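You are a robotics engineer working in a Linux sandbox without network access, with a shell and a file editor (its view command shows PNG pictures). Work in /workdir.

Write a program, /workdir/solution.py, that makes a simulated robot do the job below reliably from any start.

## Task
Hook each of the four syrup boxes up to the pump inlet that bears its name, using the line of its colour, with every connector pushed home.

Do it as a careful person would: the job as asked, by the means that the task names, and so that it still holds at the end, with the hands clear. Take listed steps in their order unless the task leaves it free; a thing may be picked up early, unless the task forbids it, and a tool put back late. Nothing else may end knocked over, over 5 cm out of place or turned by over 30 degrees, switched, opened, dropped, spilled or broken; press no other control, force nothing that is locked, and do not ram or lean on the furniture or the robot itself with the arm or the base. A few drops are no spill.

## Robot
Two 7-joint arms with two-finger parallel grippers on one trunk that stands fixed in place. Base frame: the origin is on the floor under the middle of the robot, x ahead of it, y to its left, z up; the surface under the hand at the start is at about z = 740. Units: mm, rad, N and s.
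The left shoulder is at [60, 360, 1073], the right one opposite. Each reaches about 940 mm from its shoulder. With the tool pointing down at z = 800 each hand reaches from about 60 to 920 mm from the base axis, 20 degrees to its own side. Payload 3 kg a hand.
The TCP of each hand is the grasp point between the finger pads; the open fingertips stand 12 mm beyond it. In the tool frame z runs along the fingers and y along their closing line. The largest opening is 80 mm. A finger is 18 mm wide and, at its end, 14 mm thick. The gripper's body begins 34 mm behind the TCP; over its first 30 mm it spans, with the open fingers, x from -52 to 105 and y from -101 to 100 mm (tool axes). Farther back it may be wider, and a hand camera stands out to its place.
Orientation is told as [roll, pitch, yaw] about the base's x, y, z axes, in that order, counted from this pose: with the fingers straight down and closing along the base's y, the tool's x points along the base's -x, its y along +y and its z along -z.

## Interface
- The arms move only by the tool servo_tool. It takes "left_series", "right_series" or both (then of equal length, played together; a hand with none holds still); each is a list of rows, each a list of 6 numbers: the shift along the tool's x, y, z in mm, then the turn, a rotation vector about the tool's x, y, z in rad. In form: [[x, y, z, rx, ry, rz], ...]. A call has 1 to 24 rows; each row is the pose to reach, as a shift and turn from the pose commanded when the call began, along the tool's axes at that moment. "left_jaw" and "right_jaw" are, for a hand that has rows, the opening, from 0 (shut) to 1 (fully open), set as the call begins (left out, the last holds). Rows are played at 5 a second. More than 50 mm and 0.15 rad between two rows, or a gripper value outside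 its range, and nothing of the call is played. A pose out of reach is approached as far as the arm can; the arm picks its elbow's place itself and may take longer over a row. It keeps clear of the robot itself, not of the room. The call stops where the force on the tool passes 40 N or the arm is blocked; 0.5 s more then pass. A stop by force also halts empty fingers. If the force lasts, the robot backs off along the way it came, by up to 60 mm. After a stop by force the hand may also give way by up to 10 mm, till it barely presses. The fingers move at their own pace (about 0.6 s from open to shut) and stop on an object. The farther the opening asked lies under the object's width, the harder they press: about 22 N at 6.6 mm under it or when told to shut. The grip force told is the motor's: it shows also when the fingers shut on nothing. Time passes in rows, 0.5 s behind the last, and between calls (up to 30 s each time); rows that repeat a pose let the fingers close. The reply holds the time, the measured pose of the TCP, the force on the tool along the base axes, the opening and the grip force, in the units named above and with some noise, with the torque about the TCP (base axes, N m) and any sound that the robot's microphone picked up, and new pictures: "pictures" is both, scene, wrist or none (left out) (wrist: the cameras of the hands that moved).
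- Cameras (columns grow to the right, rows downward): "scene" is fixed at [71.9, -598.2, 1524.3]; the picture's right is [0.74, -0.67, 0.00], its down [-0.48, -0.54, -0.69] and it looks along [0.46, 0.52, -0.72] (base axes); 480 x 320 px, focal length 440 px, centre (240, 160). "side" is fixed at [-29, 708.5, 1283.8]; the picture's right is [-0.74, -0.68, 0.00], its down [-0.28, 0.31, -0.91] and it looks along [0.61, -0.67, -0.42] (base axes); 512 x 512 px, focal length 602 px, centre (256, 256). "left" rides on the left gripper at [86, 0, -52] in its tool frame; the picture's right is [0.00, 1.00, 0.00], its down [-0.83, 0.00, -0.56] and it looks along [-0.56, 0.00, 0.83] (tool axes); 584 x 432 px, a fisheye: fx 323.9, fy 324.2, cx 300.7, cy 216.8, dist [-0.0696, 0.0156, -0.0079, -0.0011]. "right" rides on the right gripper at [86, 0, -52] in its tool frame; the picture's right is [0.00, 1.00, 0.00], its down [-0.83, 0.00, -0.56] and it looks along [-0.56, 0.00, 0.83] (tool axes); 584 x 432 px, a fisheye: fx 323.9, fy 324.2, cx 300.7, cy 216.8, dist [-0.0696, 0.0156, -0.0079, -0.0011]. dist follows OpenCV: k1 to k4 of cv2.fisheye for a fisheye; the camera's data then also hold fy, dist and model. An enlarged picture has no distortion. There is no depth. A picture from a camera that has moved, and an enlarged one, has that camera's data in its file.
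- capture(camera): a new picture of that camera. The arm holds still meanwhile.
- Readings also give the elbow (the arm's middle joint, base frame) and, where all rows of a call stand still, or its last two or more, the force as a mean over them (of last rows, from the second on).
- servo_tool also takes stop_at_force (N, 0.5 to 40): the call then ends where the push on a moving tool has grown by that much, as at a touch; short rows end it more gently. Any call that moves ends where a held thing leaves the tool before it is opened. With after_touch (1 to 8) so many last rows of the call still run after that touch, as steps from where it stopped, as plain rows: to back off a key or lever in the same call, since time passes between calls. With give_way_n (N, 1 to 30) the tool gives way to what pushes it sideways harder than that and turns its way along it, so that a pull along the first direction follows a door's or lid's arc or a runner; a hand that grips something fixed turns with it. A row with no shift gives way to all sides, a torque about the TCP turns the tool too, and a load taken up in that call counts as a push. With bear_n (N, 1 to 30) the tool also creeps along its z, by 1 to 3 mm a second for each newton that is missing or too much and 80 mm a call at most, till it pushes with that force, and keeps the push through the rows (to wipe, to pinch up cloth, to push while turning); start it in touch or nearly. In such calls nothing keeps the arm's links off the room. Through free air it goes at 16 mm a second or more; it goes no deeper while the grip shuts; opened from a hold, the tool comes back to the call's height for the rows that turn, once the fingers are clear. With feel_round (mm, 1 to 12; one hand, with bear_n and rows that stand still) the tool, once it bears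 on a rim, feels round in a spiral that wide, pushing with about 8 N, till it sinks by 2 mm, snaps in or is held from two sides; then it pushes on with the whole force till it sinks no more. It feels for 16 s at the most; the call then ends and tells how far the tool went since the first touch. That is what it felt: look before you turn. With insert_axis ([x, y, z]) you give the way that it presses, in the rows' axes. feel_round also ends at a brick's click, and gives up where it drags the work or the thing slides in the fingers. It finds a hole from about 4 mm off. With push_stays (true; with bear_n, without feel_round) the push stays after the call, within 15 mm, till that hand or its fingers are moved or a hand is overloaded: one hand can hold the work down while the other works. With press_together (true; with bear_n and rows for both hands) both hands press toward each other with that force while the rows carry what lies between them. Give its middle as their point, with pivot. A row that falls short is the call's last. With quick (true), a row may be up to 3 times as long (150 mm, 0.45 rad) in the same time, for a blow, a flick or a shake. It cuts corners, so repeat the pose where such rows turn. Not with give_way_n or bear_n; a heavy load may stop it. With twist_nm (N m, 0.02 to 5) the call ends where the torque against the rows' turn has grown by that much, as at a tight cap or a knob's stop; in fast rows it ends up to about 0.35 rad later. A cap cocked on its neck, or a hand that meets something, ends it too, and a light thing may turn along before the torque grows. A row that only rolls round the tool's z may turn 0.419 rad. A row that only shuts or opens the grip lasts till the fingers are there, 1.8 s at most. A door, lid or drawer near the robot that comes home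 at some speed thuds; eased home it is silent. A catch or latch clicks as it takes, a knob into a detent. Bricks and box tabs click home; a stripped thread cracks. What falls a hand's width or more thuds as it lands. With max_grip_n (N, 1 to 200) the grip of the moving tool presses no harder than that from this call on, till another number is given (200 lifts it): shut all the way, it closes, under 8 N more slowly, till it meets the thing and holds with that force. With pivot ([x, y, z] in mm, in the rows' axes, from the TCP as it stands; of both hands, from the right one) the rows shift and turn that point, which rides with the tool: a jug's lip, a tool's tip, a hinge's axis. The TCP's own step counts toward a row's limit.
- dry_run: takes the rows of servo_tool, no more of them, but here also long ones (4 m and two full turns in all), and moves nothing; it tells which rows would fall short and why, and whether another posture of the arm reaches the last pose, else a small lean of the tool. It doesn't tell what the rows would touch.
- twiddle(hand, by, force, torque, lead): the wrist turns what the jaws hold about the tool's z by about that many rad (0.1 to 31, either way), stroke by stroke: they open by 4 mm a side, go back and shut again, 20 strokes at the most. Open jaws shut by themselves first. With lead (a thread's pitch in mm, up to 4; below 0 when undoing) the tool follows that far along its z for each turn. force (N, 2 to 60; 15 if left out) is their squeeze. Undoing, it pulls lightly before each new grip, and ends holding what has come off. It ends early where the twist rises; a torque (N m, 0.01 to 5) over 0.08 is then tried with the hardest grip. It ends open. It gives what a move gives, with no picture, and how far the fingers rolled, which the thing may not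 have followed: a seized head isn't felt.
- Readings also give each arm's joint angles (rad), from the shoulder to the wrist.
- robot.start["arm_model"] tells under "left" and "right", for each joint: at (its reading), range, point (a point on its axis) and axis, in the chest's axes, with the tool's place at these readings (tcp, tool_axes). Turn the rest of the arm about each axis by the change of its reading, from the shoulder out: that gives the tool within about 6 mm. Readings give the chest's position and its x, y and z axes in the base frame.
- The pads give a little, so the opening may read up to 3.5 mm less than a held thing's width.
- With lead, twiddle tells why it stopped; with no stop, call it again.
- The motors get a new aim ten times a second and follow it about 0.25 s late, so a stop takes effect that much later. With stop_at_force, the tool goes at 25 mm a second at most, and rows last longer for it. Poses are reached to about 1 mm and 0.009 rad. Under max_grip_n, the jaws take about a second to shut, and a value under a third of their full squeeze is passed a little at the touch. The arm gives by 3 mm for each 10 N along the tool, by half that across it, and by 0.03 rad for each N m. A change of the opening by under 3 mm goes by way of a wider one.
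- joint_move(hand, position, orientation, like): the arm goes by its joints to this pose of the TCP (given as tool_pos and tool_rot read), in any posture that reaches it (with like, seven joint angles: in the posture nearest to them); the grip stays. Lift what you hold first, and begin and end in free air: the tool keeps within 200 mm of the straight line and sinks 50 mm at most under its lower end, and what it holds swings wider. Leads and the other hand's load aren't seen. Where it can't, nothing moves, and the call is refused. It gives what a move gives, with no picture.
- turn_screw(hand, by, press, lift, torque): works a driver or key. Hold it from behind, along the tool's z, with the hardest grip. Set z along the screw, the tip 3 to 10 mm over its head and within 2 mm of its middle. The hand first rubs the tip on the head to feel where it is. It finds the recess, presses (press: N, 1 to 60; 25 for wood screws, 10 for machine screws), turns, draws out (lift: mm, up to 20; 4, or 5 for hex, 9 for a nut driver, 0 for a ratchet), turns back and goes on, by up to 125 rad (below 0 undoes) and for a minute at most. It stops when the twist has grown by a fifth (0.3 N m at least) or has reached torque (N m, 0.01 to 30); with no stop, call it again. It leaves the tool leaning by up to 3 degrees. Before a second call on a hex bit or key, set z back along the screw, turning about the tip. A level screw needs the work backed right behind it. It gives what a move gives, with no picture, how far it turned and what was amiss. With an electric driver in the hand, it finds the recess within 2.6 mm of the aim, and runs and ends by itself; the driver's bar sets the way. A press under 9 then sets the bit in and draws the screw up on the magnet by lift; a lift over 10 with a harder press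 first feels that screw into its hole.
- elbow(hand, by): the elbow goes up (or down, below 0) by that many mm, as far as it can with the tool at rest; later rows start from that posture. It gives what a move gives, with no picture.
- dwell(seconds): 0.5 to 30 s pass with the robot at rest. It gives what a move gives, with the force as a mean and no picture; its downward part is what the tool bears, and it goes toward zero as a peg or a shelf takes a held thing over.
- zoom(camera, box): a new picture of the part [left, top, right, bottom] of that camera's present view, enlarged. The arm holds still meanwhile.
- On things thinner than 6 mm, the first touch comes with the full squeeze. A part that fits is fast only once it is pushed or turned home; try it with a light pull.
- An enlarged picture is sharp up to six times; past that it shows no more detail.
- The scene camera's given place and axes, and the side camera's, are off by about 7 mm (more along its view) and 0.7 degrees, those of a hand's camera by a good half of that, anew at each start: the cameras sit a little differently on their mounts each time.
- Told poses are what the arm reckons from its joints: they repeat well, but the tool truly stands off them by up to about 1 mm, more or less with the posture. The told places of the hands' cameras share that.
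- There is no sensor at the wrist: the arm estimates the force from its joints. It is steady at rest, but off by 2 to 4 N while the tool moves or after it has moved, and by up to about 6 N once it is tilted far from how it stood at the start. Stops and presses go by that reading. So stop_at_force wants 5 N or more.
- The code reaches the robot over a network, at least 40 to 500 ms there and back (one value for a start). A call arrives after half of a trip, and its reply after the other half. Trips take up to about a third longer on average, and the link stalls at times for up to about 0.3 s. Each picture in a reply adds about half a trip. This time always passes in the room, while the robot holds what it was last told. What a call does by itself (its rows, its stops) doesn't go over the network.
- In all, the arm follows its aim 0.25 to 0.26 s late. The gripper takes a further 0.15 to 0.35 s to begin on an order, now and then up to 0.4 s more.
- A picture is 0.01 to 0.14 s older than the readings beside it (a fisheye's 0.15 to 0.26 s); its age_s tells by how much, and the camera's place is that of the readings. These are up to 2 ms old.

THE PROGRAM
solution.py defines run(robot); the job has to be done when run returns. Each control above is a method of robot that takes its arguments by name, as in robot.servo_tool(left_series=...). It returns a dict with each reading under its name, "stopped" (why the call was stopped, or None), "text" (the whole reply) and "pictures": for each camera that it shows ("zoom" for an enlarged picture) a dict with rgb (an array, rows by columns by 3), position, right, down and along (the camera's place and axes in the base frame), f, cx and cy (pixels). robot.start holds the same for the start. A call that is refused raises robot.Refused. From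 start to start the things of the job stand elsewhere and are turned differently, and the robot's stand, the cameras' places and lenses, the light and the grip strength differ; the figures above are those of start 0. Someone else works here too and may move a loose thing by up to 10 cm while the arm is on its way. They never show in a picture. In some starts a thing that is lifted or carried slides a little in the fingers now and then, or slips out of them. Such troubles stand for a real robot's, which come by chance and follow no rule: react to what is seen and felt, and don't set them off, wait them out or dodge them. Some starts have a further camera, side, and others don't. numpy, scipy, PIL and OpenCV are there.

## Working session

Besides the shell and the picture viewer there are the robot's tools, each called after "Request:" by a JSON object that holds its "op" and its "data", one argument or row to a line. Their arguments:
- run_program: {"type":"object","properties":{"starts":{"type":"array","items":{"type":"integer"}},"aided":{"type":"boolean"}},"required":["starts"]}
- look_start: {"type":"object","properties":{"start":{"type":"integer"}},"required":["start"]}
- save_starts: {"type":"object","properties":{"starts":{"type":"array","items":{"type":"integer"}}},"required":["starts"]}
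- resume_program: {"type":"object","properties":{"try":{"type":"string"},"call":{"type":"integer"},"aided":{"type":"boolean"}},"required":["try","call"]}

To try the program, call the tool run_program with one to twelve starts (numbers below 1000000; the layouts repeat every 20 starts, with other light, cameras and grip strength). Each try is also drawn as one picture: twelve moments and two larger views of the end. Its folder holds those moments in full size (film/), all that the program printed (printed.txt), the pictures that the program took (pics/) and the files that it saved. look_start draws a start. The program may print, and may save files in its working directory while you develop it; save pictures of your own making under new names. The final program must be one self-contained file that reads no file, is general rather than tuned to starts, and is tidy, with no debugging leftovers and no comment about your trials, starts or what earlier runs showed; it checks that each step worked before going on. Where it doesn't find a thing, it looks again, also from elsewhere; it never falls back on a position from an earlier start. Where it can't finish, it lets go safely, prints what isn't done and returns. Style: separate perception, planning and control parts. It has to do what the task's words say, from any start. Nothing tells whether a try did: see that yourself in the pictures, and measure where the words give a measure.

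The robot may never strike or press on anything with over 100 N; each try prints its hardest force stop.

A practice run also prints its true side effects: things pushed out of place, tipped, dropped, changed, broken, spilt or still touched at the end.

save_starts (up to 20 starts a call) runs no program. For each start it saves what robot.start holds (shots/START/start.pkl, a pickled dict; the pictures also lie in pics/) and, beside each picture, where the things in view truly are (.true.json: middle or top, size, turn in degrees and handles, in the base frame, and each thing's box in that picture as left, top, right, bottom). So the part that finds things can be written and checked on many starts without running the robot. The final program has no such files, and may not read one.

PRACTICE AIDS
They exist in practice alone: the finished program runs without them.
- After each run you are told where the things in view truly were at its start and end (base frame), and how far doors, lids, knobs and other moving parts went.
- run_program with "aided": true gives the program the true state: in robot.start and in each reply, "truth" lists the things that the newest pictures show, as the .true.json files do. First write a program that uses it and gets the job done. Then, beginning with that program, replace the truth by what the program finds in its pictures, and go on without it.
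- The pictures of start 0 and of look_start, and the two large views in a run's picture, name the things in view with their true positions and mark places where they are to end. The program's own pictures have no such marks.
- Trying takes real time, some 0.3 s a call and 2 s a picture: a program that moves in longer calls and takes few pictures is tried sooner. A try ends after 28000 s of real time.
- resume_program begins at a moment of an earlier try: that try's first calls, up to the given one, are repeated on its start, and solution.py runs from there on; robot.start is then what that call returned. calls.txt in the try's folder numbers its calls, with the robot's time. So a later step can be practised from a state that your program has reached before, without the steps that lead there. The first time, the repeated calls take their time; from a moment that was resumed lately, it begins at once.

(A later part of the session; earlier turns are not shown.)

```bash
cd /workdir; awk '$1>=26' runs/016_start17/trace.txt | cut -c1-220 | head -60
```

```text
 26   servo r t46 n2 {'stop_at_force': 12.0} p [ 366.1  -66.9 1044.7] r [  0.1 -11.8 -44.9] F [-2.7  0.4 -0.1] w 80.2  
 27   joint r t48 n0 {'hand': 'right'} p [ 486.  -380.2 1137.8] r [0.1 0.  0.1] F [-2.2  1.9 -0.2] w 80.2  
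 28   servo r t50 n4 {'right_jaw': 1.0} p [ 486.1 -380.  1138.1] r [0.  0.  0.1] F [-2.3  1.5 -0.5] w 80.2  
 28 fit_mount  -> [-1.2 -2.3  0.5  0.   0.  -0. ]
 28 ports pump:green P(534.4 -7.0 790.0 y0.2 p0.0 r0); pump:brown P(534.2 53.0 790.0 y0.0 p0.0 r0); pump:red P(534.2 113.1 790.0 y0.4 p0.0 r0); pump:orange P(533.8 172.6 790.0 y0.1 p0.0 r0); box:green P(502.7 310.9 790.0
 28 propped [Port(kind='box', colour='green')]
 29   joint l t58 n0 {'hand': 'left'} p [ 336.9  383.4 1127. ] r [0.2 7.7 0. ] F [-0.5 -0.1 -2.2] w 80.2  
 30   servo l t59 n4 {'left_jaw': 1.0} p [ 337.1  382.7 1126.2] r [-0.1  8.3  0. ] F [-0.6  0.1 -2.8] w 80.2  
 31   joint r t61 n0 {'hand': 'right'} p [ 336.9 -217.3 1126.3] r [-0.2  8.1 -0.1] F [-1.4  0.2 -0.6] w 80.2  
 32   servo r t62 n4 {'right_jaw': 1.0} p [ 337.6 -216.6 1126.9] r [0.2 7.8 0. ] F [-1.5  1.1 -0.9] w 80.2  
 33   capture {'camera': 'left'} 
 34   capture {'camera': 'right'} 
 34 scene  -> Scene(green 481 433 y81; green 487 -148 y-87; brown 383 -232 y-87; brown 365 354 y90; red 331 271 y90; red 344 -315 y-87; orange 252 400 y93; orange 279 -186 y-87)
 35   capture {'camera': 'left'} 
 36   dry left every row is in reach
 37   servo l t67 n9 {'left_jaw': 0.0} p [473.8 317.  985.3] r [ -0.4 -41.9 -11.2] F [-2.4  1.1 -0.6] w 0.0  
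 38   servo l t70 n5 {'stop_at_force': 15.0} p [473.4 317.2 920.6] r [  0.3 -41.1 -11.9] F [-3.2  1.1 -0.9] w 0.0  
 38 nudge SETBACK the left hand fell short
 39   dry left every row is in reach
 40   servo l t74 n2 {'stop_at_force': 12.0} p [473.8 317.1 985.3] r [ -0.2 -40.7 -11.5] F [-1.5  0.8 -0.9] w 0.0  
 41   dry left every row is in reach
 42   servo l t77 n2 {'stop_at_force': 12.0} p [ 473.7  317.8 1044.2] r [ -0.3 -41.  -11.6] F [-2.8  0.3 -1.3] w 0.0  
 43   joint l t80 n0 {'hand': 'left'} p [ 337.   383.4 1127.1] r [-0.1  7.7  0. ] F [-1.  -0.9 -2.2] w 0.0  
 44   servo l t82 n4 {'left_jaw': 1.0} p [ 337.5  382.5 1126.1] r [0.3 8.1 0. ] F [-1.5 -1.2 -2.1] w 80.2  
 45   capture {'camera': 'left'} 
 46   dry left every row is in reach
 47   servo l t85 n9 {'left_jaw': 0.0} p [473.4 316.4 985.5] r [ -0.2 -41.9 -11.5] F [-1.4 -0.1 -0.5] w 0.0  
 48   servo l t88 n5 {'stop_at_force': 15.0} p [472.8 316.1 927.7] r [ -0.2 -41.8 -11.5] F [-1.5 -0.9 -1. ] w 0.0  
 48 nudge SETBACK the left hand fell short
 49   dry left every row is in reach
 50   servo l t91 n2 {'stop_at_force': 12.0} p [472.4 316.2 985.6] r [ -0.2 -41.9 -11.5] F [-1.8 -1.1 -1.5] w 0.0  
 51   dry left every row is in reach
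 52   servo l t94 n2 {'stop_at_force': 12.0} p [ 473.3  316.5 1045. ] r [ -0.3 -41.8 -11.4] F [-1.6 -0.4 -1.6] w 0.0  
 53   joint l t97 n0 {'hand': 'left'} p [ 336.5  382.7 1126.3] r [ 0.1  7.9 -0.1] F [-1.2  0.  -2.4] w 0.0  
 54   servo l t99 n4 {'left_jaw': 1.0} p [ 337.7  383.  1126.8] r [0.1 8.  0.2] F [-0.6  0.2 -2.2] w 79.4  
 55   capture {'camera': 'left'} 
 56   joint r t102 n0 {'hand': 'right'} p [ 416.8 -619.2 1138.2] r [0.  0.1 0. ] F [-1.4  1.1 -1. ] w 80.2  
 57   servo r t104 n4 {'right_jaw': 1.0} p [ 415.  -620.5 1138.2] r [0.  0.1 0. ] F [-0.7  1.2 -1.2] w 80.2  
 58   joint l t109 n0 {'hand': 'left'} p [ 453.     3.8 1059.6] r [  0.2 -59.8  -0.2] F [-1.9  0.5 -2.4] w 79.4  
 59   servo l t116 n5 {'stop_at_force': 12.0} p [453.5   3.  914.6] r [ -0.2 -31.5   0.2] F [-1.7  0.2 -1.9] w 79.4  
 60   dry left left hand would fall short: row 1 (row 1: joint 5, 6 at its end (1 is at the shoulder); short by 77.0 mm and 0.0 rad; another posture of the arm reaches the last pose)
 61   dry left every row is in reach
 62   servo l t122 n4 {'stop_at_force': 12.0} p [ 454.3    3.9 1044.9] r [-15.8 -42.9   9.7] F [-3.4  0.3 -1.1] w 79.4  
 63   joint l t126 n0 {'hand': 'left'} p [ 336.9  383.  1126.2] r [-0.1  8.1 -0.1] F [-0.5  0.5 -2. ] w 79.4  
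 64   servo l t128 n4 {'left_jaw': 1.0} p [ 336.7  382.9 1127.3] r [-0.1  8.1 -0.1] F [-0.9  0.4 -1.9] w 79.4  
 65   joint l t132 n0 {'hand': 'left'} p [ 357.8  285.4 1059.6] r [  0.4 -60.1  -9.3] F [-1.8  0.4 -1.3] w 79.4  
 66   servo l t137 n7 {'stop_at_force': 12.0} p [358.2 284.1 960.5] r [ -0.2 -20.2  -9.1] F [-1.6  0.1 -1.1] w 79.4  
 67   dry left left hand would fall short: row 1 (row 1: joint 5, 6 at its end (1 is at the shoulder); short by 44.0 mm and 0.0 rad; another posture of the arm reaches the last pose)
 68   dry left every row is in reach
 69   servo l t141 n3 {'stop_at_force': 12.0} p [ 358.3  284.6 1045.1] r [ -2.  -36.9  -8.3] F [-2.   0.5 -1.5] w 79.4  
 70   joint l t146 n0 {'hand': 'left'} p [ 337.1  383.2 1126.5] r [-0.1  8.   0. ] F [-1.8  0.5 -2.1] w 79.4  
 71   servo l t147 n4 {'left_jaw': 1.0} p [ 337.2  383.  1126.5] r [-0.2  8.  -0.1] F [-1.8  0.4 -2.3] w 79.4  
 71 real 167 s, cpu 14 s
```

```bash
cd /workdir && ls dev && wc -l dev/p*.py && cat dev/build.sh
```

```text
build.sh
cal009.pkl
e1.py
e2.py
e3.py
e4.py
e5.py
e6.py
e7.py
e8.py
e9.py
ed.py
ins.py
joints.py
kin.py
lib0.py
mk_e10.py
mkhover.py
mont.py
p1_base.py
p2_view.py
p3_rings.py
p4_lines.py
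p5_plan.py
p6_control.py
pumpx.pkl
t1.py
t10.py
t11.py
t12.py
t13.py
t14.py
t15.py
t16.py
t17.py
t18.py
t19.py
t2.py
t20.py
t21.py
t22.py
t23.py
t24.py
t25.py
t26.py
t27.py
t28.py
t29.py
t3.py
t30.py
t31.py
t32.py
t33.py
t34.py
t35.py
t36.py
t37.py
t38.py
t39.py
t4.py
t40.py
t41.py
t42.py
t5.py
t6.py
t7.py
t8.py
t9.py
t_common.py
tr.sh
util.py
x17.py
x_dev.py
  134 dev/p1_base.py
  100 dev/p2_view.py
  212 dev/p3_rings.py
  219 dev/p4_lines.py
  449 dev/p5_plan.py
  552 dev/p6_control.py
 1666 total
#!/bin/sh
# build.sh [final]
cd /workdir/dev
if [ "$1" = final ]; then cat p[0-9]*.py > ../solution.py; else cat p[0-9]*.py x_dev.py > ../solution.py; fi
python3 -c "import ast;ast.parse(open('../solution.py').read())"
```

```bash
cd /workdir && cat dev/p1_base.py dev/p2_view.py
```

```text
"""Hooks four syrup boxes up to the pump inlets of their colour with the lines that lie on the table."""
from collections import Counter, namedtuple
from contextlib import suppress
from dataclasses import dataclass, replace
from functools import cached_property
from itertools import product

import cv2
import numpy as np
from scipy.ndimage import binary_fill_holes
from scipy.optimize import least_squares
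from scipy.sparse.csgraph import dijkstra
from scipy.spatial.distance import cdist
from scipy.spatial.transform import Rotation

# ======================================================================================
# Shapes and frames (mm)
# ======================================================================================

SYRUPS = {"green": "lime", "brown": "tea", "red": "cola", "orange": "orange"}
COLOURS = tuple(SYRUPS)
Port = namedtuple("Port", "kind colour")
PORTS = [Port(kind, colour) for kind in ("pump", "box") for colour in COLOURS]
HANDS = ("left", "right")
SIDE = {"left": 1.0, "right": -1.0}
UP = np.array([0.0, 0.0, 1.0])

TABLE_Z = 740.0
PORT_Z = TABLE_Z + 50.0
RING_OUTER, RING_INNER = 20.0, 9.0
BOX_WIDTH, BOX_DEPTH, BOX_HEIGHT = 110.0, 170.0, 190.0
PUMP_WIDTH, PUMP_DEPTH, PUMP_HEIGHT = 250.0, 120.0, 132.0
TABLE_BEFORE_PUMP, TABLE_BESIDE_PUMP = 335.0, 585.0

# A connector's frame has its origin in the middle of the body and its x along the spigot.
BODY_HALF = np.array([15.8, 11.0, 11.0])
BODY_CORE, BODY_ROUNDING = np.array([10.5, 5.55, 6.2]), 5.3
SPIGOT_END, SPIGOT_RADIUS = 30.0, 4.5
SPIGOT_LENGTH = SPIGOT_END - BODY_HALF[0]
COLLAR_END, COLLAR_RADIUS = -28.0, 5.75
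TUBE_RADIUS, LINE_LENGTH = 3.5, 590.0

TOOL_DOWN = np.diag([-1.0, 1.0, -1.0])
CAMERA_IN_TOOL = np.array([86.0, 0.0, -52.0])
SHOULDERS, WRIST_LENGTH = np.array([[60.0, 360.0], [60.0, -360.0]]), 207.0


def unit(v):
    return v / np.linalg.norm(v, axis=-1, keepdims=True)


def turn(vector):
    return Rotation.from_rotvec(vector).as_matrix()


def turn_of(matrix):
    return Rotation.from_matrix(matrix).as_rotvec()


def heading(yaw):
    yaw = np.asarray(yaw, float)
    return np.stack([np.cos(yaw), np.sin(yaw), np.zeros_like(yaw)], -1)


def wrap(angle):
    return (angle + np.pi) % (2 * np.pi) - np.pi


@dataclass
class Pose:
    p: np.ndarray
    R: np.ndarray

    def __matmul__(self, other):
        return Pose(self.p + self.R @ other.p, self.R @ other.R)

    def inverse(self):
        return Pose(-self.R.T @ self.p, self.R.T)

    def to_world(self, points):
        return np.asarray(points, float) @ self.R.T + self.p

    def to_local(self, points):
        return (np.asarray(points, float) - self.p) @ self.R

    def shifted(self, by):
        return Pose(self.p + by, self.R)

    def along(self, distance):
        return self.shifted(distance * self.R[:, 0])

    def towards(self, other, share):
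        return Pose(self.p + share * (other.p - self.p), self.R @ turn(share * turn_of(self.R.T @ other.R)))

    @property
    def yaw(self):
        return float(np.arctan2(self.R[1, 0], self.R[0, 0]))

    @property
    def pitch(self):
        return float(np.arcsin(np.clip(self.R[2, 0], -1.0, 1.0)))


def level_pose(p, yaw):
    return Pose(np.array(p, float), turn(yaw * UP))


def tilted_pose(p, yaw, pitch, roll=0.0):
    return Pose(np.array(p, float), turn(yaw * UP) @ turn([0.0, -pitch, 0.0]) @ turn([roll, 0.0, 0.0]))


def at_height(pose, z):
    return pose.shifted((z - pose.p[2]) * UP)


def apart(one, other):
    """The distance between two poses as seen from above."""
    return float(np.linalg.norm((one.p - other.p)[:2]))


def tool_axes(yaw, lean):
    """Fingers down, then leaned so that they point `lean` ahead along the heading `yaw`."""
    return turn(yaw * UP) @ turn([0.0, -lean, 0.0]) @ TOOL_DOWN


def grid_of(*axes):
    return np.stack(np.meshgrid(*axes, indexing="ij"), -1)


def seat(port_pose, roll=0.0):
    """The pose of a connector that is home in a port."""
    return port_pose @ tilted_pose([-BODY_HALF[0], 0.0, 0.0], 0.0, 0.0, roll)


# ======================================================================================
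# Perception
# ======================================================================================

class View:
    """A picture of a hand camera, with the camera's mounting error taken out."""

    def __init__(self, picture, tool, mount=np.zeros(6), white=None, opening=80.0):
        self.picture, self.tool, self.white, self.opening = picture, tool, white, opening
        self.rgb = np.asarray(picture["rgb"], np.float32)
        self.focal = np.array([picture["f"], picture.get("fy", picture["f"])], float)
        self.centre = np.array([picture["cx"], picture["cy"]], float) - 0.5
        self.dist = np.asarray(picture["dist"], float) if picture.get("model") == "fisheye" else None
        told = np.array([picture["right"], picture["down"], picture["along"]], float).T
        u, _, vt = np.linalg.svd(told)
        self.told = Pose(np.asarray(picture["position"], float), u @ vt)
        self.camera = self.mounted(mount)

    def mounted(self, mount):
        return Pose(self.told.p + self.tool.R @ mount[:3], turn(self.tool.R @ mount[3:]) @ self.told.R)

    @cached_property
    def smoothed(self):
        return cv2.GaussianBlur(self.rgb, (0, 0), 1.2)

    def project(self, points):
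        local = self.camera.to_local(points)
        if self.dist is None:
            return self.centre + self.focal * local[..., :2] / np.maximum(local[..., 2:], 1e-3)
        off_axis = np.hypot(local[..., 0], local[..., 1]) + 1e-9
        angle = np.minimum(np.arctan2(off_axis, local[..., 2]), 1.45)
        bent = angle * np.polyval(np.r_[self.dist[::-1], 1.0], angle * angle)
        return self.centre + self.focal * local[..., :2] * (bent / off_axis)[..., None]

    def shows(self, pixels, border=2):
        height, width = self.rgb.shape[:2]
        u, v = pixels[..., 0], pixels[..., 1]
        inside = (u >= border) & (u < width - border) & (v >= border) & (v < height - border)
        if self.dist is not None:
            inside &= np.linalg.norm((pixels - self.centre) / self.focal, axis=-1) < 0.95
        return inside

    def sample(self, pixels, image=None):
        image = self.rgb if image is None else image
        flat = np.asarray(pixels, np.float32).reshape(-1, 2)
        count = len(flat)
        flat = np.pad(flat, ((0, -count % 1024), (0, 0))).reshape(-1, 1024, 2)
        values = cv2.remap(image, flat, None, cv2.INTER_LINEAR, borderMode=cv2.BORDER_REPLICATE)
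        return values.reshape((-1,) + image.shape[2:])[:count].reshape(pixels.shape[:-1] + image.shape[2:])

    def mm_per_pixel(self, point):
        return float(np.linalg.norm(point - self.camera.p) / self.focal[0])

    def at_height(self, points, z):
        """The points at height z on the lines of sight through the given points."""
        rays = points - self.camera.p
        return self.camera.p + rays * ((z - self.camera.p[2]) / rays[..., 2])[..., None]

    def past_hand(self, points):
        """False for the points that the camera's own hand hides."""
        eye = self.tool.to_local(self.camera.p)
        ray = self.tool.to_local(points) - eye
        ahead = np.maximum(-ray[..., 0], 1e-6)
        z = eye[2] + ray[..., 2] * (eye[0] - 10.0) / ahead
        y = np.abs(eye[1] + ray[..., 1] * eye[0] / ahead) - self.opening / 2
        return (z > 14.0) | ((z > -28.0) & ((y < -6.0) | (y > 28.0 - 0.5 * z)))


def log_colour(rgb):
    return np.log(np.asarray(rgb, np.float32) + 6.0)


def chroma(rgb, white):
    """Colours without their brightness, taken against the colour of the table."""
    tint = log_colour(rgb) - log_colour(white)
    return tint - tint.mean(-1, keepdims=True)


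def hue_purity_depth(rgb, white):
    """Hue in degrees, purity and depth of colours, taken against the colour of the table."""
    tint = log_colour(rgb) - log_colour(white)
    depth = -tint.min(-1)
    hue = np.degrees(np.arctan2(tint[..., 1] - tint[..., 2], tint[..., 0] - tint[..., 1]))
    return hue, np.ptp(tint, axis=-1) / np.maximum(depth, 0.15), depth


def step_along(profiles, offsets):
    """Place and height of the steepest rise of each profile."""
    slope = np.diff(profiles, axis=1)
    middles = (offsets[1:] + offsets[:-1]) / 2
    width = max(2, len(middles) // 6)
    summed = cv2.GaussianBlur(slope.astype(np.float32), (0, 1), width / 2, borderType=cv2.BORDER_CONSTANT)
    place = np.argmax(summed, axis=1).astype(float)
    index = np.arange(len(middles))
    for _ in range(3):
        weight = np.maximum(slope, 0) * np.clip(1.5 * width + 1 - np.abs(index - place[:, None]), 0, 1)
        place = (weight @ index + 1e-6 * place) / (weight.sum(1) + 1e-6)
    return np.interp(place, index, middles), weight.sum(1)
```

```bash
cd /workdir && cat dev/p3_rings.py dev/p4_lines.py
```

```text
# ---- Ports ---------------------------------------------------------------------------

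@dataclass
class Ring:
    """The coloured ring round a port; the pose's x points into the port."""
    pose: Pose
    rgb: np.ndarray
    backing: np.ndarray
    support: float
    hollow: bool

    def port(self, white):
        """The port that has such a ring: boxes are of brown card, the pump is grey."""
        hue, purity, _ = hue_purity_depth(self.rgb, white)
        if purity < 0.2:
            return None
        colour = "green" if hue > 100 else "red" if hue < 30 else "orange" if purity > 0.63 else "brown"
        tint = log_colour(self.backing) - log_colour(white)
        return Port("box" if tint[0] - tint[2] > 0.35 else "pump", colour)


def circle(radius, angles):
    return np.stack(np.broadcast_arrays(0.0, radius * np.cos(angles), radius * np.sin(angles)), -1)


def ring_candidates(view, xs, ys, most=14):
    """Places at port height where the picture shows an even ring on an even, unlike backing."""
    grid = grid_of(xs, ys, PORT_Z)[:, :, 0]
    pixels = view.project(grid)
    usable = view.shows(pixels, 8) & view.past_hand(grid) & (grid[..., 0] > view.camera.p[0] + 60)
    if not usable.any():
        return []
    image = cv2.GaussianBlur(log_colour(view.rgb), (0, 0), 0.7)
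    points, pixels = grid[usable], pixels[usable]
    upward = view.project(points + UP) - pixels
    angles = np.arange(10) * np.pi / 5
    pattern = np.r_[circle(14.5, angles), circle(24.5, angles), circle(7.0, angles[::2]), circle(0.0, angles[:1])]
    best, best_yaw = np.zeros(usable.shape, np.float32), np.zeros(usable.shape)
    for yaw in np.radians([-30, -15, 0, 15, 30]):
        across = view.project(points + heading(yaw + np.pi / 2)) - pixels
        spots = pixels[:, None] + pattern[None, :, 1:2] * across[:, None] + pattern[None, :, 2:3] * upward[:, None]
        values = view.sample(spots, image)
        ring, backing, middle = values[:, :10], values[:, 10:20], values[:, 20:]
        contrast = np.linalg.norm(ring.mean(1) - backing.mean(1), axis=-1)
        hollow = np.linalg.norm(middle - ring.mean(1, keepdims=True), axis=-1).mean(1)
        spread = np.sqrt(ring.var(1).sum(-1)) + np.sqrt(backing.var(1).sum(-1))
        score = np.zeros(usable.shape, np.float32)
        score[usable] = np.minimum(contrast, 2.0 * hollow) / (spread + 0.06)
        best_yaw[score > best] = yaw
        best = np.maximum(best, score)
    peaks = np.argwhere((best == cv2.dilate(best, np.ones((11, 11)))) & (best > 0.7))
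    peaks = sorted(map(tuple, peaks), key=lambda at: -best[at])[:most]
    return [level_pose(grid[at], best_yaw[at]) for at in peaks]


def ring_edges(view, pose, reach):
    """Points of the ring's outer edge near where `pose` has it, and the ring's two colours."""
    angles = np.arange(48) * np.pi / 24
    offsets = np.linspace(-reach, reach, 25)
    points = pose.to_world(circle(RING_OUTER + offsets[None, :], angles[:, None]))
    pixels = view.project(points)
    seen = view.shows(pixels).all(1) & view.past_hand(points[:, 12])
    if seen.sum() < 16:
        return None
    inner = view.sample(view.project(pose.to_world(circle(14.5, angles[seen]))))
    outer = view.sample(view.project(pose.to_world(circle(25.0, angles[seen]))))
    backing = np.median(outer, 0)
    odd = np.linalg.norm(outer - backing, axis=1)
    rgb = np.median(inner[odd <= np.percentile(odd, 65)], 0)
    change = backing - rgb
    size = change @ change + 1e-6
    values = view.sample(pixels[seen]) - rgb
    profiles = values @ change / size
    place, height = step_along(profiles, offsets)
    foreign = np.linalg.norm(values - np.clip(profiles, -0.3, 1.3)[..., None] * change, axis=-1).max(1)
    good = (height > 0.45) & (height < 1.8) & (foreign < 0.45 * np.sqrt(size) + 6)
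    return pose.to_world(circle(RING_OUTER + place[good], angles[seen][good])), rgb, backing


def fit_ring(view, guess, height_sigma=0.3, yaw_sigma=0.5, reach=5.0):
    """The ring near `guess`, fitted to its outer edge, or None where there is none."""
    eye = view.camera.p
    pixel = view.mm_per_pixel(guess.p)
    noise = 0.1 + 0.3 * pixel
    start = np.r_[guess.p, guess.yaw, 0.0]
    sigma = np.array([30.0, 30.0, height_sigma, yaw_sigma, 0.03 + 0.3 * pixel])
    x = start.copy()
    for width in (reach, max(3.0, 3 * pixel), max(1.5, 2.5 * pixel)):
        found = ring_edges(view, level_pose(x[:3], x[3]), width)
        if found is None or len(found[0]) < 14:
            return None
        rays = found[0] - eye

        def misfit(x):
            normal = heading(x[3])
            hits = eye + rays * ((x[:3] - eye) @ normal / (rays @ normal))[:, None]
            return np.r_[(np.linalg.norm(hits - x[:3], axis=1) - RING_OUTER - x[4]) / noise, (x - start) / sigma]

        x = least_squares(misfit, x, loss="soft_l1", x_scale=[1, 1, 1, 0.05, 1], max_nfev=20).x
    support = np.sum(np.abs(misfit(x)[:len(rays)]) < 2.0) / 48
    pose = level_pose(x[:3], x[3])
    middle = view.sample(view.project(pose.to_world(circle(np.array([[3.0], [7.2]]), np.arange(12) * np.pi / 6))))
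    hollow = np.median(np.linalg.norm(middle - found[1], axis=-1), axis=1).max()
    contrast = np.linalg.norm(found[2] - found[1])
    if support < 0.3 or contrast < 8 or abs(wrap(x[3])) > 1.2:
        return None
    return Ring(pose, found[1], found[2], support, hollow > 0.3 * contrast)


def find_rings(view, near=None, radius=130.0):
    """All rings in the picture, or those within `radius` of a point."""
    if near is None:
        xs, ys = np.arange(340.0, 860.0, 3.0), np.arange(-660.0, 660.0, 3.0)
    else:
        xs, ys = (np.arange(c - radius, c + radius, 3.0) for c in near[:2])
    rings = []
    for guess in ring_candidates(view, xs, ys):
        ring = fit_ring(view, guess)
        if ring and ring.hollow and ring.support > 0.65:
            if all(np.linalg.norm(ring.pose.p - other.pose.p) > 25 for other in rings):
                rings.append(ring)
    return rings


Sighting = namedtuple("Sighting", "view port pose")


def sight_ports(view, near=None):
    named = [(ring.port(view.white), ring.pose) for ring in find_rings(view, near)]
    return [Sighting(view, port, pose) for port, pose in named if port]


def agreeing(sightings, port, within=20.0):
    """The largest group of sightings that have the port in one place; the latest such group."""
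    seen = [s for s in reversed(sightings) if s.port == port]
    groups = [[s for s in seen if np.linalg.norm(s.pose.p - one.pose.p) < within] for one in seen]
    return max(groups, key=len, default=[])


def between_fingers(views):
    """The point midway between the open fingers' dark pads, in the frame of the camera that took the pictures."""
    view, brightest = views[0], np.max([view.rgb.mean(-1) for view in views], 0)
    step, heights = 0.2, np.arange(-20.0, 45.0, 0.5)
    outward = grid_of(-9.0, np.arange(22.0, 58.0, step), heights)[0]
    greys = np.array([view.sample(view.project(view.tool.to_world(outward * [1, side, 1])), brightest) for side in (-1, 1)])
    shade = np.maximum.accumulate(np.clip((np.percentile(greys, 3) + 45.0 - greys) / 25.0, 0, 1), axis=1)
    edges, on_pads = step * (1 - shade).sum(1), shade[:, -1].min(0) > 0.95
    middle = [-9.0, np.median((edges[1] - edges[0])[on_pads]) / 2, np.median(heights[on_pads])]
    return view.camera.to_local(view.tool.to_world(middle))


def fit_mount(views, sightings):
    """The shift and turn of a camera on its hand with which it sees each port in one place, and the fingers alike."""
    groups = [group for group in (agreeing(sightings, port) for port in PORTS) if len(group) > 1]
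    middle = between_fingers(views)

    def misfit(x):
        places = x[6:].reshape(-1, 3)
        aside = views[0].tool.to_local(views[0].mounted(x[:6]).to_world(middle))[1:2]
        parts = [x[:3] / 4.0, x[3:6] / 0.008, (places[:, 2] - PORT_Z) / 0.5, np.tile(aside / 0.15, 8)]
        for group, place in zip(groups, places):
            for view, _, pose in group:
                local = view.mounted(x[:6]).to_local(place)
                parts.append((local - unit(view.camera.to_local(pose.p)) * np.linalg.norm(local)) / 0.2)
        return np.concatenate(parts)

    start = np.r_[np.zeros(6), np.ravel([group[0].pose.p for group in groups])]
    scale = np.r_[np.ones(3), np.full(3, 0.003), np.ones(3 * len(groups))]
    return least_squares(misfit, start, loss="soft_l1", x_scale=scale).x[:6]


def remounted(sighting, mount):
    old = sighting.view
    view = View(old.picture, old.tool, mount, old.white)
    place = view.at_height(view.camera.to_world(old.camera.to_local(sighting.pose.p)), PORT_Z)
    return Sighting(view, sighting.port, Pose(place, sighting.pose.R))


def median_pose(poses):
    return level_pose(np.median([pose.p for pose in poses], 0), np.median([pose.yaw for pose in poses]))


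def crossing_point(sightings):
    """The point that is nearest to all the lines of sight."""
    eyes = np.array([s.view.camera.p for s in sightings])
    rays = unit(np.array([s.pose.p for s in sightings]) - eyes)
    across = np.eye(3) - rays[:, :, None] * rays[:, None, :]
    return np.linalg.solve(across.sum(0), np.einsum("nij,nj->i", across, eyes))


def propped_boxes(groups):
    """The boxes whose ports are higher than the pump's: they stand on a tube."""
    heights = {port: crossing_point(group)[2] for port, group in groups.items() if len(group) > 1}
    level = np.median(list(heights.values()))
    return [port for port, height in heights.items() if port.kind == "box" and height > level + 2.3]


Block = namedtuple("Block", "name face width depth height")


def blocks_of(ports):
    """The boxes and the pump, from the poses of their ports."""
    blocks = [Block(port, pose, BOX_WIDTH, BOX_DEPTH, BOX_HEIGHT) for port, pose in ports.items() if port.kind == "box"]
    inlets = [pose for port, pose in ports.items() if port.kind == "pump"]
    middle = level_pose(np.mean([pose.p for pose in inlets], 0), np.median([pose.yaw for pose in inlets]))
    return blocks + [Block("pump", middle, PUMP_WIDTH, PUMP_DEPTH, PUMP_HEIGHT)]


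def corners_of(block, margin=0.0):
    half, foot = block.width / 2 + margin, TABLE_Z - block.face.p[2]
    local = product((-margin, block.depth + margin), (-half, half), (foot, foot + block.height + margin))
    return block.face.to_world(list(local))


# ---- Lines ---------------------------------------------------------------------------

LYING_Z = TABLE_Z + BODY_HALF[2]
LEAST_SCORE = 1.1


@dataclass(eq=False)
class Connector:
    colour: str
    pose: Pose


def line_colours(rgb, white):
    """For each pixel the index of the line's colour that it shows, or -1."""
    hue, purity, depth = hue_purity_depth(rgb, white)
    warm = (hue > -45) & (hue < 100)
    kinds = {"green": (hue >= 100) & (purity > 0.3), "brown": warm & (purity > 0.16) & (purity <= 0.62),
             "red": (hue > -45) & (hue < 30) & (purity > 0.62), "orange": warm & (hue >= 30) & (purity > 0.62)}
    return np.select([kinds[colour] & (depth > 0.25) for colour in COLOURS], range(len(COLOURS)), -1)


class TopView:
    """The table as a picture shows it, laid out at one pixel a millimetre."""

    def __init__(self, view, xs, ys, blocks):
        self.view = view
        self.points = grid_of(xs, ys, LYING_Z)[:, :, 0]
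        self.origin = self.points[0, 0, :2]
        pixels = view.project(self.points)
        hidden = np.zeros(pixels.shape[:2], np.uint8)
        for block in blocks:
            shadow = self.cells(view.at_height(corners_of(block, 3.0), LYING_Z))
            cv2.fillConvexPoly(hidden, cv2.convexHull(shadow[:, ::-1].astype(np.int32)), 1)
        seen = view.shows(pixels) & view.past_hand(self.points) & (hidden == 0)
        rgb = cv2.GaussianBlur(view.sample(pixels), (0, 0), 0.7)
        coarse = np.where(seen[..., None], rgb, view.white)[::4, ::4].astype(np.uint8)
        ground = cv2.resize(cv2.medianBlur(coarse, 17), rgb.shape[1::-1])
        self.colours = np.where(seen, line_colours(rgb, ground), -1)

    def cells(self, points):
        return np.rint(points[..., :2] - self.origin).astype(int)

    def read(self, image, points):
        cells = np.clip(self.cells(points), 0, np.array(image.shape) - 1)
        return image[cells[..., 0], cells[..., 1]]

    def tube_points(self, colour):
        mask = (self.colours == COLOURS.index(colour)).astype(np.uint8)
        return self.points[cv2.morphologyEx(mask, cv2.MORPH_OPEN, np.ones((4, 4))) > 0]

    def connectors(self, colour):
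        """Rough poses of what looks like a connector of this colour, each with a score."""
        mask = (self.colours == COLOURS.index(colour)).astype(np.uint8)
        glare = binary_fill_holes(mask) & (cv2.morphologyEx(mask, cv2.MORPH_CLOSE, np.ones((17, 17))) > 0)
        mask = (glare | (mask > 0)).astype(np.float32)
        filled = cv2.GaussianBlur(mask, (0, 0), 7.0)
        peaks = np.argwhere((filled == cv2.dilate(filled, np.ones((31, 31)))) & (filled > 0.55))
        body = grid_of(np.arange(-14.0, 15, 4), np.arange(-9.0, 10, 3), 0.0)
        flanks = grid_of(np.arange(-12.0, 13, 4), [-18.0, 18.0], 0.0)
        tail = grid_of(np.arange(-46.0, -32, 2), [-1.0, 1.0], 0.0)
        collar = grid_of([-26.0, -24.0], [-2.0, 2.0], 0.0)
        found = []
        for peak in peaks[np.argsort(-filled[tuple(peaks.T)])[:8]]:
            poses = [level_pose(self.points[tuple(peak)], yaw) for yaw in np.radians(np.arange(0, 360, 3))]
            shares = [[self.read(mask, pose.to_world(part)).mean() for part in (body, flanks, tail, collar)]
                      for pose in poses]
            scores = np.array(shares) @ [1.5, -1.0, 1.0, -0.5]
            scores = (2 * scores + np.roll(scores, 1) + np.roll(scores, -1)) / 4
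            found.append((scores.max(), Connector(colour, poses[int(np.argmax(scores))])))
        return found


def outline_of(view, pose):
    """Points of the body's sharp core whose rounding makes its outline, and their outward ways in the picture."""
    core = np.array(list(product((-1, 1), repeat=3))) * BODY_CORE
    pixels = view.project(pose.to_world(core))
    hull = cv2.convexHull(pixels.astype(np.float32), returnPoints=False)[:, 0]
    edges = pixels[np.roll(hull, -1)] - pixels[hull]
    outward = unit(edges[:, ::-1] * [1, -1])
    outward *= np.sign(np.sum(outward * (pixels[hull] - pixels.mean(0))))
    scale = view.mm_per_pixel(pose.p)
    points, normals = [], []
    for i, j, edge, normal, before in zip(hull, np.roll(hull, -1), edges, outward, np.roll(outward, 1, 0)):
        corner = np.linspace(0.0, 1.0, 2 + int(np.linalg.norm(normal - before) * BODY_ROUNDING))[1:-1]
        side = np.linspace(0.0, 1.0, 2 + int(np.linalg.norm(edge) * scale / 1.2))
        points += [core[i]] * len(corner) + [core[i] + share * (core[j] - core[i]) for share in side]
        normals += [unit(before + share * (normal - before)) for share in corner] + [normal] * len(side)
    points, normals = np.array(points), np.array(normals)
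    rim = outline_pixels(view, pose, points, normals)
    keep = view.shows(rim, 6)
    for start, end, radius in ((BODY_HALF[0], SPIGOT_END, SPIGOT_RADIUS), (-BODY_HALF[0], COLLAR_END - 12, COLLAR_RADIUS)):
        axis = view.project(pose.to_world(np.outer(np.linspace(start, end, 12), [1, 0, 0])))
        keep &= np.linalg.norm(rim[:, None] - axis, axis=-1).min(1) * scale > radius + 1.0
    return points[keep], normals[keep]


def outline_pixels(view, pose, points, normals):
    world = pose.to_world(points)
    return view.project(world) + normals * BODY_ROUNDING * view.focal[0] / view.camera.to_local(world)[:, 2:]


def body_pixels(view, pose):
    return view.sample(view.project(pose.to_world(grid_of(np.arange(-13.0, 14, 2), np.arange(-9.0, 10, 2), 4.0)))).reshape(-1, 3)


def outline_edges(view, pose, reach):
    """Where the body's colour ends near the outline that `pose` gives it, and how many points were tried."""
    points, normals = outline_of(view, pose)
    rim = outline_pixels(view, pose, points, normals)
    offsets = np.linspace(-reach, reach, 25) / view.mm_per_pixel(pose.p)
    if len(points) < 20:
        return points[:0], normals[:0], rim[:0], 20
    inside = chroma(body_pixels(view, pose), view.white)
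    own = unit(np.linalg.norm(inside, axis=1) @ inside + 1e-9)
    colours = chroma(view.sample(rim[:, None] + offsets[:, None] * normals[:, None], view.smoothed), view.white)
    alike = colours @ own
    unlike = np.linalg.norm(colours - alike[..., None] * own, axis=-1)
    plain = 0.5 * max(np.median(alike.max(1)), 0.3)
    place, height = step_along(-np.clip((alike - 2.0 * np.maximum(unlike - 0.15, 0)) / plain, 0, 1), offsets)
    good = height > 0.4
    return points[good], normals[good], (rim + place[:, None] * normals)[good], len(points)


def fit_body(views, guess, sigma):
    """The pose of a connector's body from its outline in enlarged pictures, and the share of that which fits.

    `sigma` tells how far the height, the pitch and the roll may be from those of the guess. The first
    of two pictures may be off sideways by a little.
    """
    def posed(x, view=None):
        return tilted_pose(x[:3] + np.r_[x[6:], 0.0] * (view is views[0] and len(views) > 1), *x[3:6])

    def gaps(x):
        return np.concatenate([np.sum((outline_pixels(view, posed(x, view), points, normals) - edge) * normals, 1)
                               * view.mm_per_pixel(x[:3]) for view, (points, normals, edge, _) in zip(views, matches)])

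    def misfit(x):
        gap = gaps(x)
        damped = np.sign(gap) * np.sqrt(np.log1p((gap / scale) ** 2)) * scale
        return np.r_[damped / 0.5, (x - start) / np.r_[20.0, 20.0, sigma[0], 0.5, sigma[1:], 0.6, 0.6]]

    x = start = np.r_[guess.p, guess.yaw, guess.pitch, np.arctan2(guess.R[2, 1], guess.R[2, 2]), 0.0, 0.0]
    for reach in (6.0, 4.0, 2.5, 1.5):
        matches, scale = [outline_edges(view, posed(x, view), reach) for view in views], 0.3 * reach
        x = least_squares(misfit, x, x_scale=[1, 1, 1, 0.05, 0.05, 0.05, 1, 1], max_nfev=15).x
    return posed(x), np.sum(np.abs(gaps(x)) < 0.6) / sum(match[-1] for match in matches)


def resting_height(pose):
    """The height at which a body so turned touches the table."""
    return TABLE_Z + BODY_ROUNDING + np.abs(pose.R[2]) @ (BODY_HALF - BODY_ROUNDING)


def shows_colour(view, pose, colour):
    return np.mean(line_colours(body_pixels(view, pose), view.white) == COLOURS.index(colour)) > 0.3


def find_again(view, connector, blocks):
    """The connector in a picture from nearly above it, or None where it isn't about where it was."""
    xs, ys = (centre + np.arange(-80.0, 81.0) for centre in connector.pose.p[:2])
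    found = [(score, guess) for score, guess in TopView(view, xs, ys, blocks).connectors(connector.colour)
             if score > LEAST_SCORE and apart(guess.pose, connector.pose) < 25.0]
    if not found:
        return None
    guess = max(found, key=lambda entry: entry[0])[1]
    pose, support = fit_body([view], guess.pose, (0.02, 0.001, 0.3))
    return Connector(guess.colour, level_pose(pose.p, pose.yaw)) if support > 0.4 else None


def exact_pose(above, close, rough):
    """How a connector lies, from a picture from above and a slanting one; it may be propped up on a tube."""
    best, most = rough, 0.45
    for rise, roll in product((0.0, 5.0, 12.0, 20.0), (0.0, 0.5, -0.5)):
        if most < 0.8:
            guess = tilted_pose(above.at_height(rough.p, LYING_Z + rise), rough.yaw, 0.0, roll)
            pose, support = fit_body([above, close], guess, (5.0, 0.15, 0.3))
            if support > most and pose.p[2] > resting_height(pose) - 3.5:
                best, most = pose, support + 0.03
    if best is not rough and best.p[2] < LYING_Z + 2.5:
        return fit_body([above, close], level_pose([*best.p[:2], LYING_Z], best.yaw), (0.02, 0.001, 0.001))[0]
    return at_height(best, max(best.p[2], resting_height(best)))


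def gap_to_seat(view, port, port_pose, roll):
    """How far a port's connector stands out from its seat in a picture from above, or None where that doesn't show."""
    guesses = [seat(port_pose, roll + twist).along(-out) for out in (1.0, 7.0) for twist in (-0.3, 0.0, 0.3)]
    pose, support = max((fit_body([view], guess, (0.3, 0.02, 0.3)) for guess in guesses), key=lambda fit: fit[1])
    off = seat(port_pose).to_local(pose.p)
    return -off[0] if support > 0.4 and abs(off[1]) < 6.0 and shows_colour(view, pose, port.colour) else None


def tube_heights(view, points, seats):
    """Puts points of a tube where they are on their lines of sight: it hangs from its plugged ends."""
    levels = np.arange(PORT_Z, TABLE_Z + TUBE_RADIUS, -4.2)
    placed = view.at_height(points, levels[-1])
    collars = np.reshape([pose.along(COLLAR_END).p[:2] for pose in seats], (-1, 1, 2))
    for z in levels[-2::-1]:
        trial = view.at_height(points, z)
        distance = np.linalg.norm(trial[:, :2] - collars, axis=-1).min(0, initial=np.inf)
        raised = hanging_height(distance) >= z - 2.1
        placed[raised] = trial[raised]
    return placed


def hanging_height(distance):
    """Height of a tube at this distance from its plugged end."""
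    share = np.clip(distance / 150.0, 0.0, 1.0)
    return PORT_Z - (PORT_Z - TABLE_Z - TUBE_RADIUS) * share * share * (3 - 2 * share)


@dataclass
class Scene:
    ports: dict
    plugged: set
    loose: list
    tubes: dict
    area: np.ndarray
```

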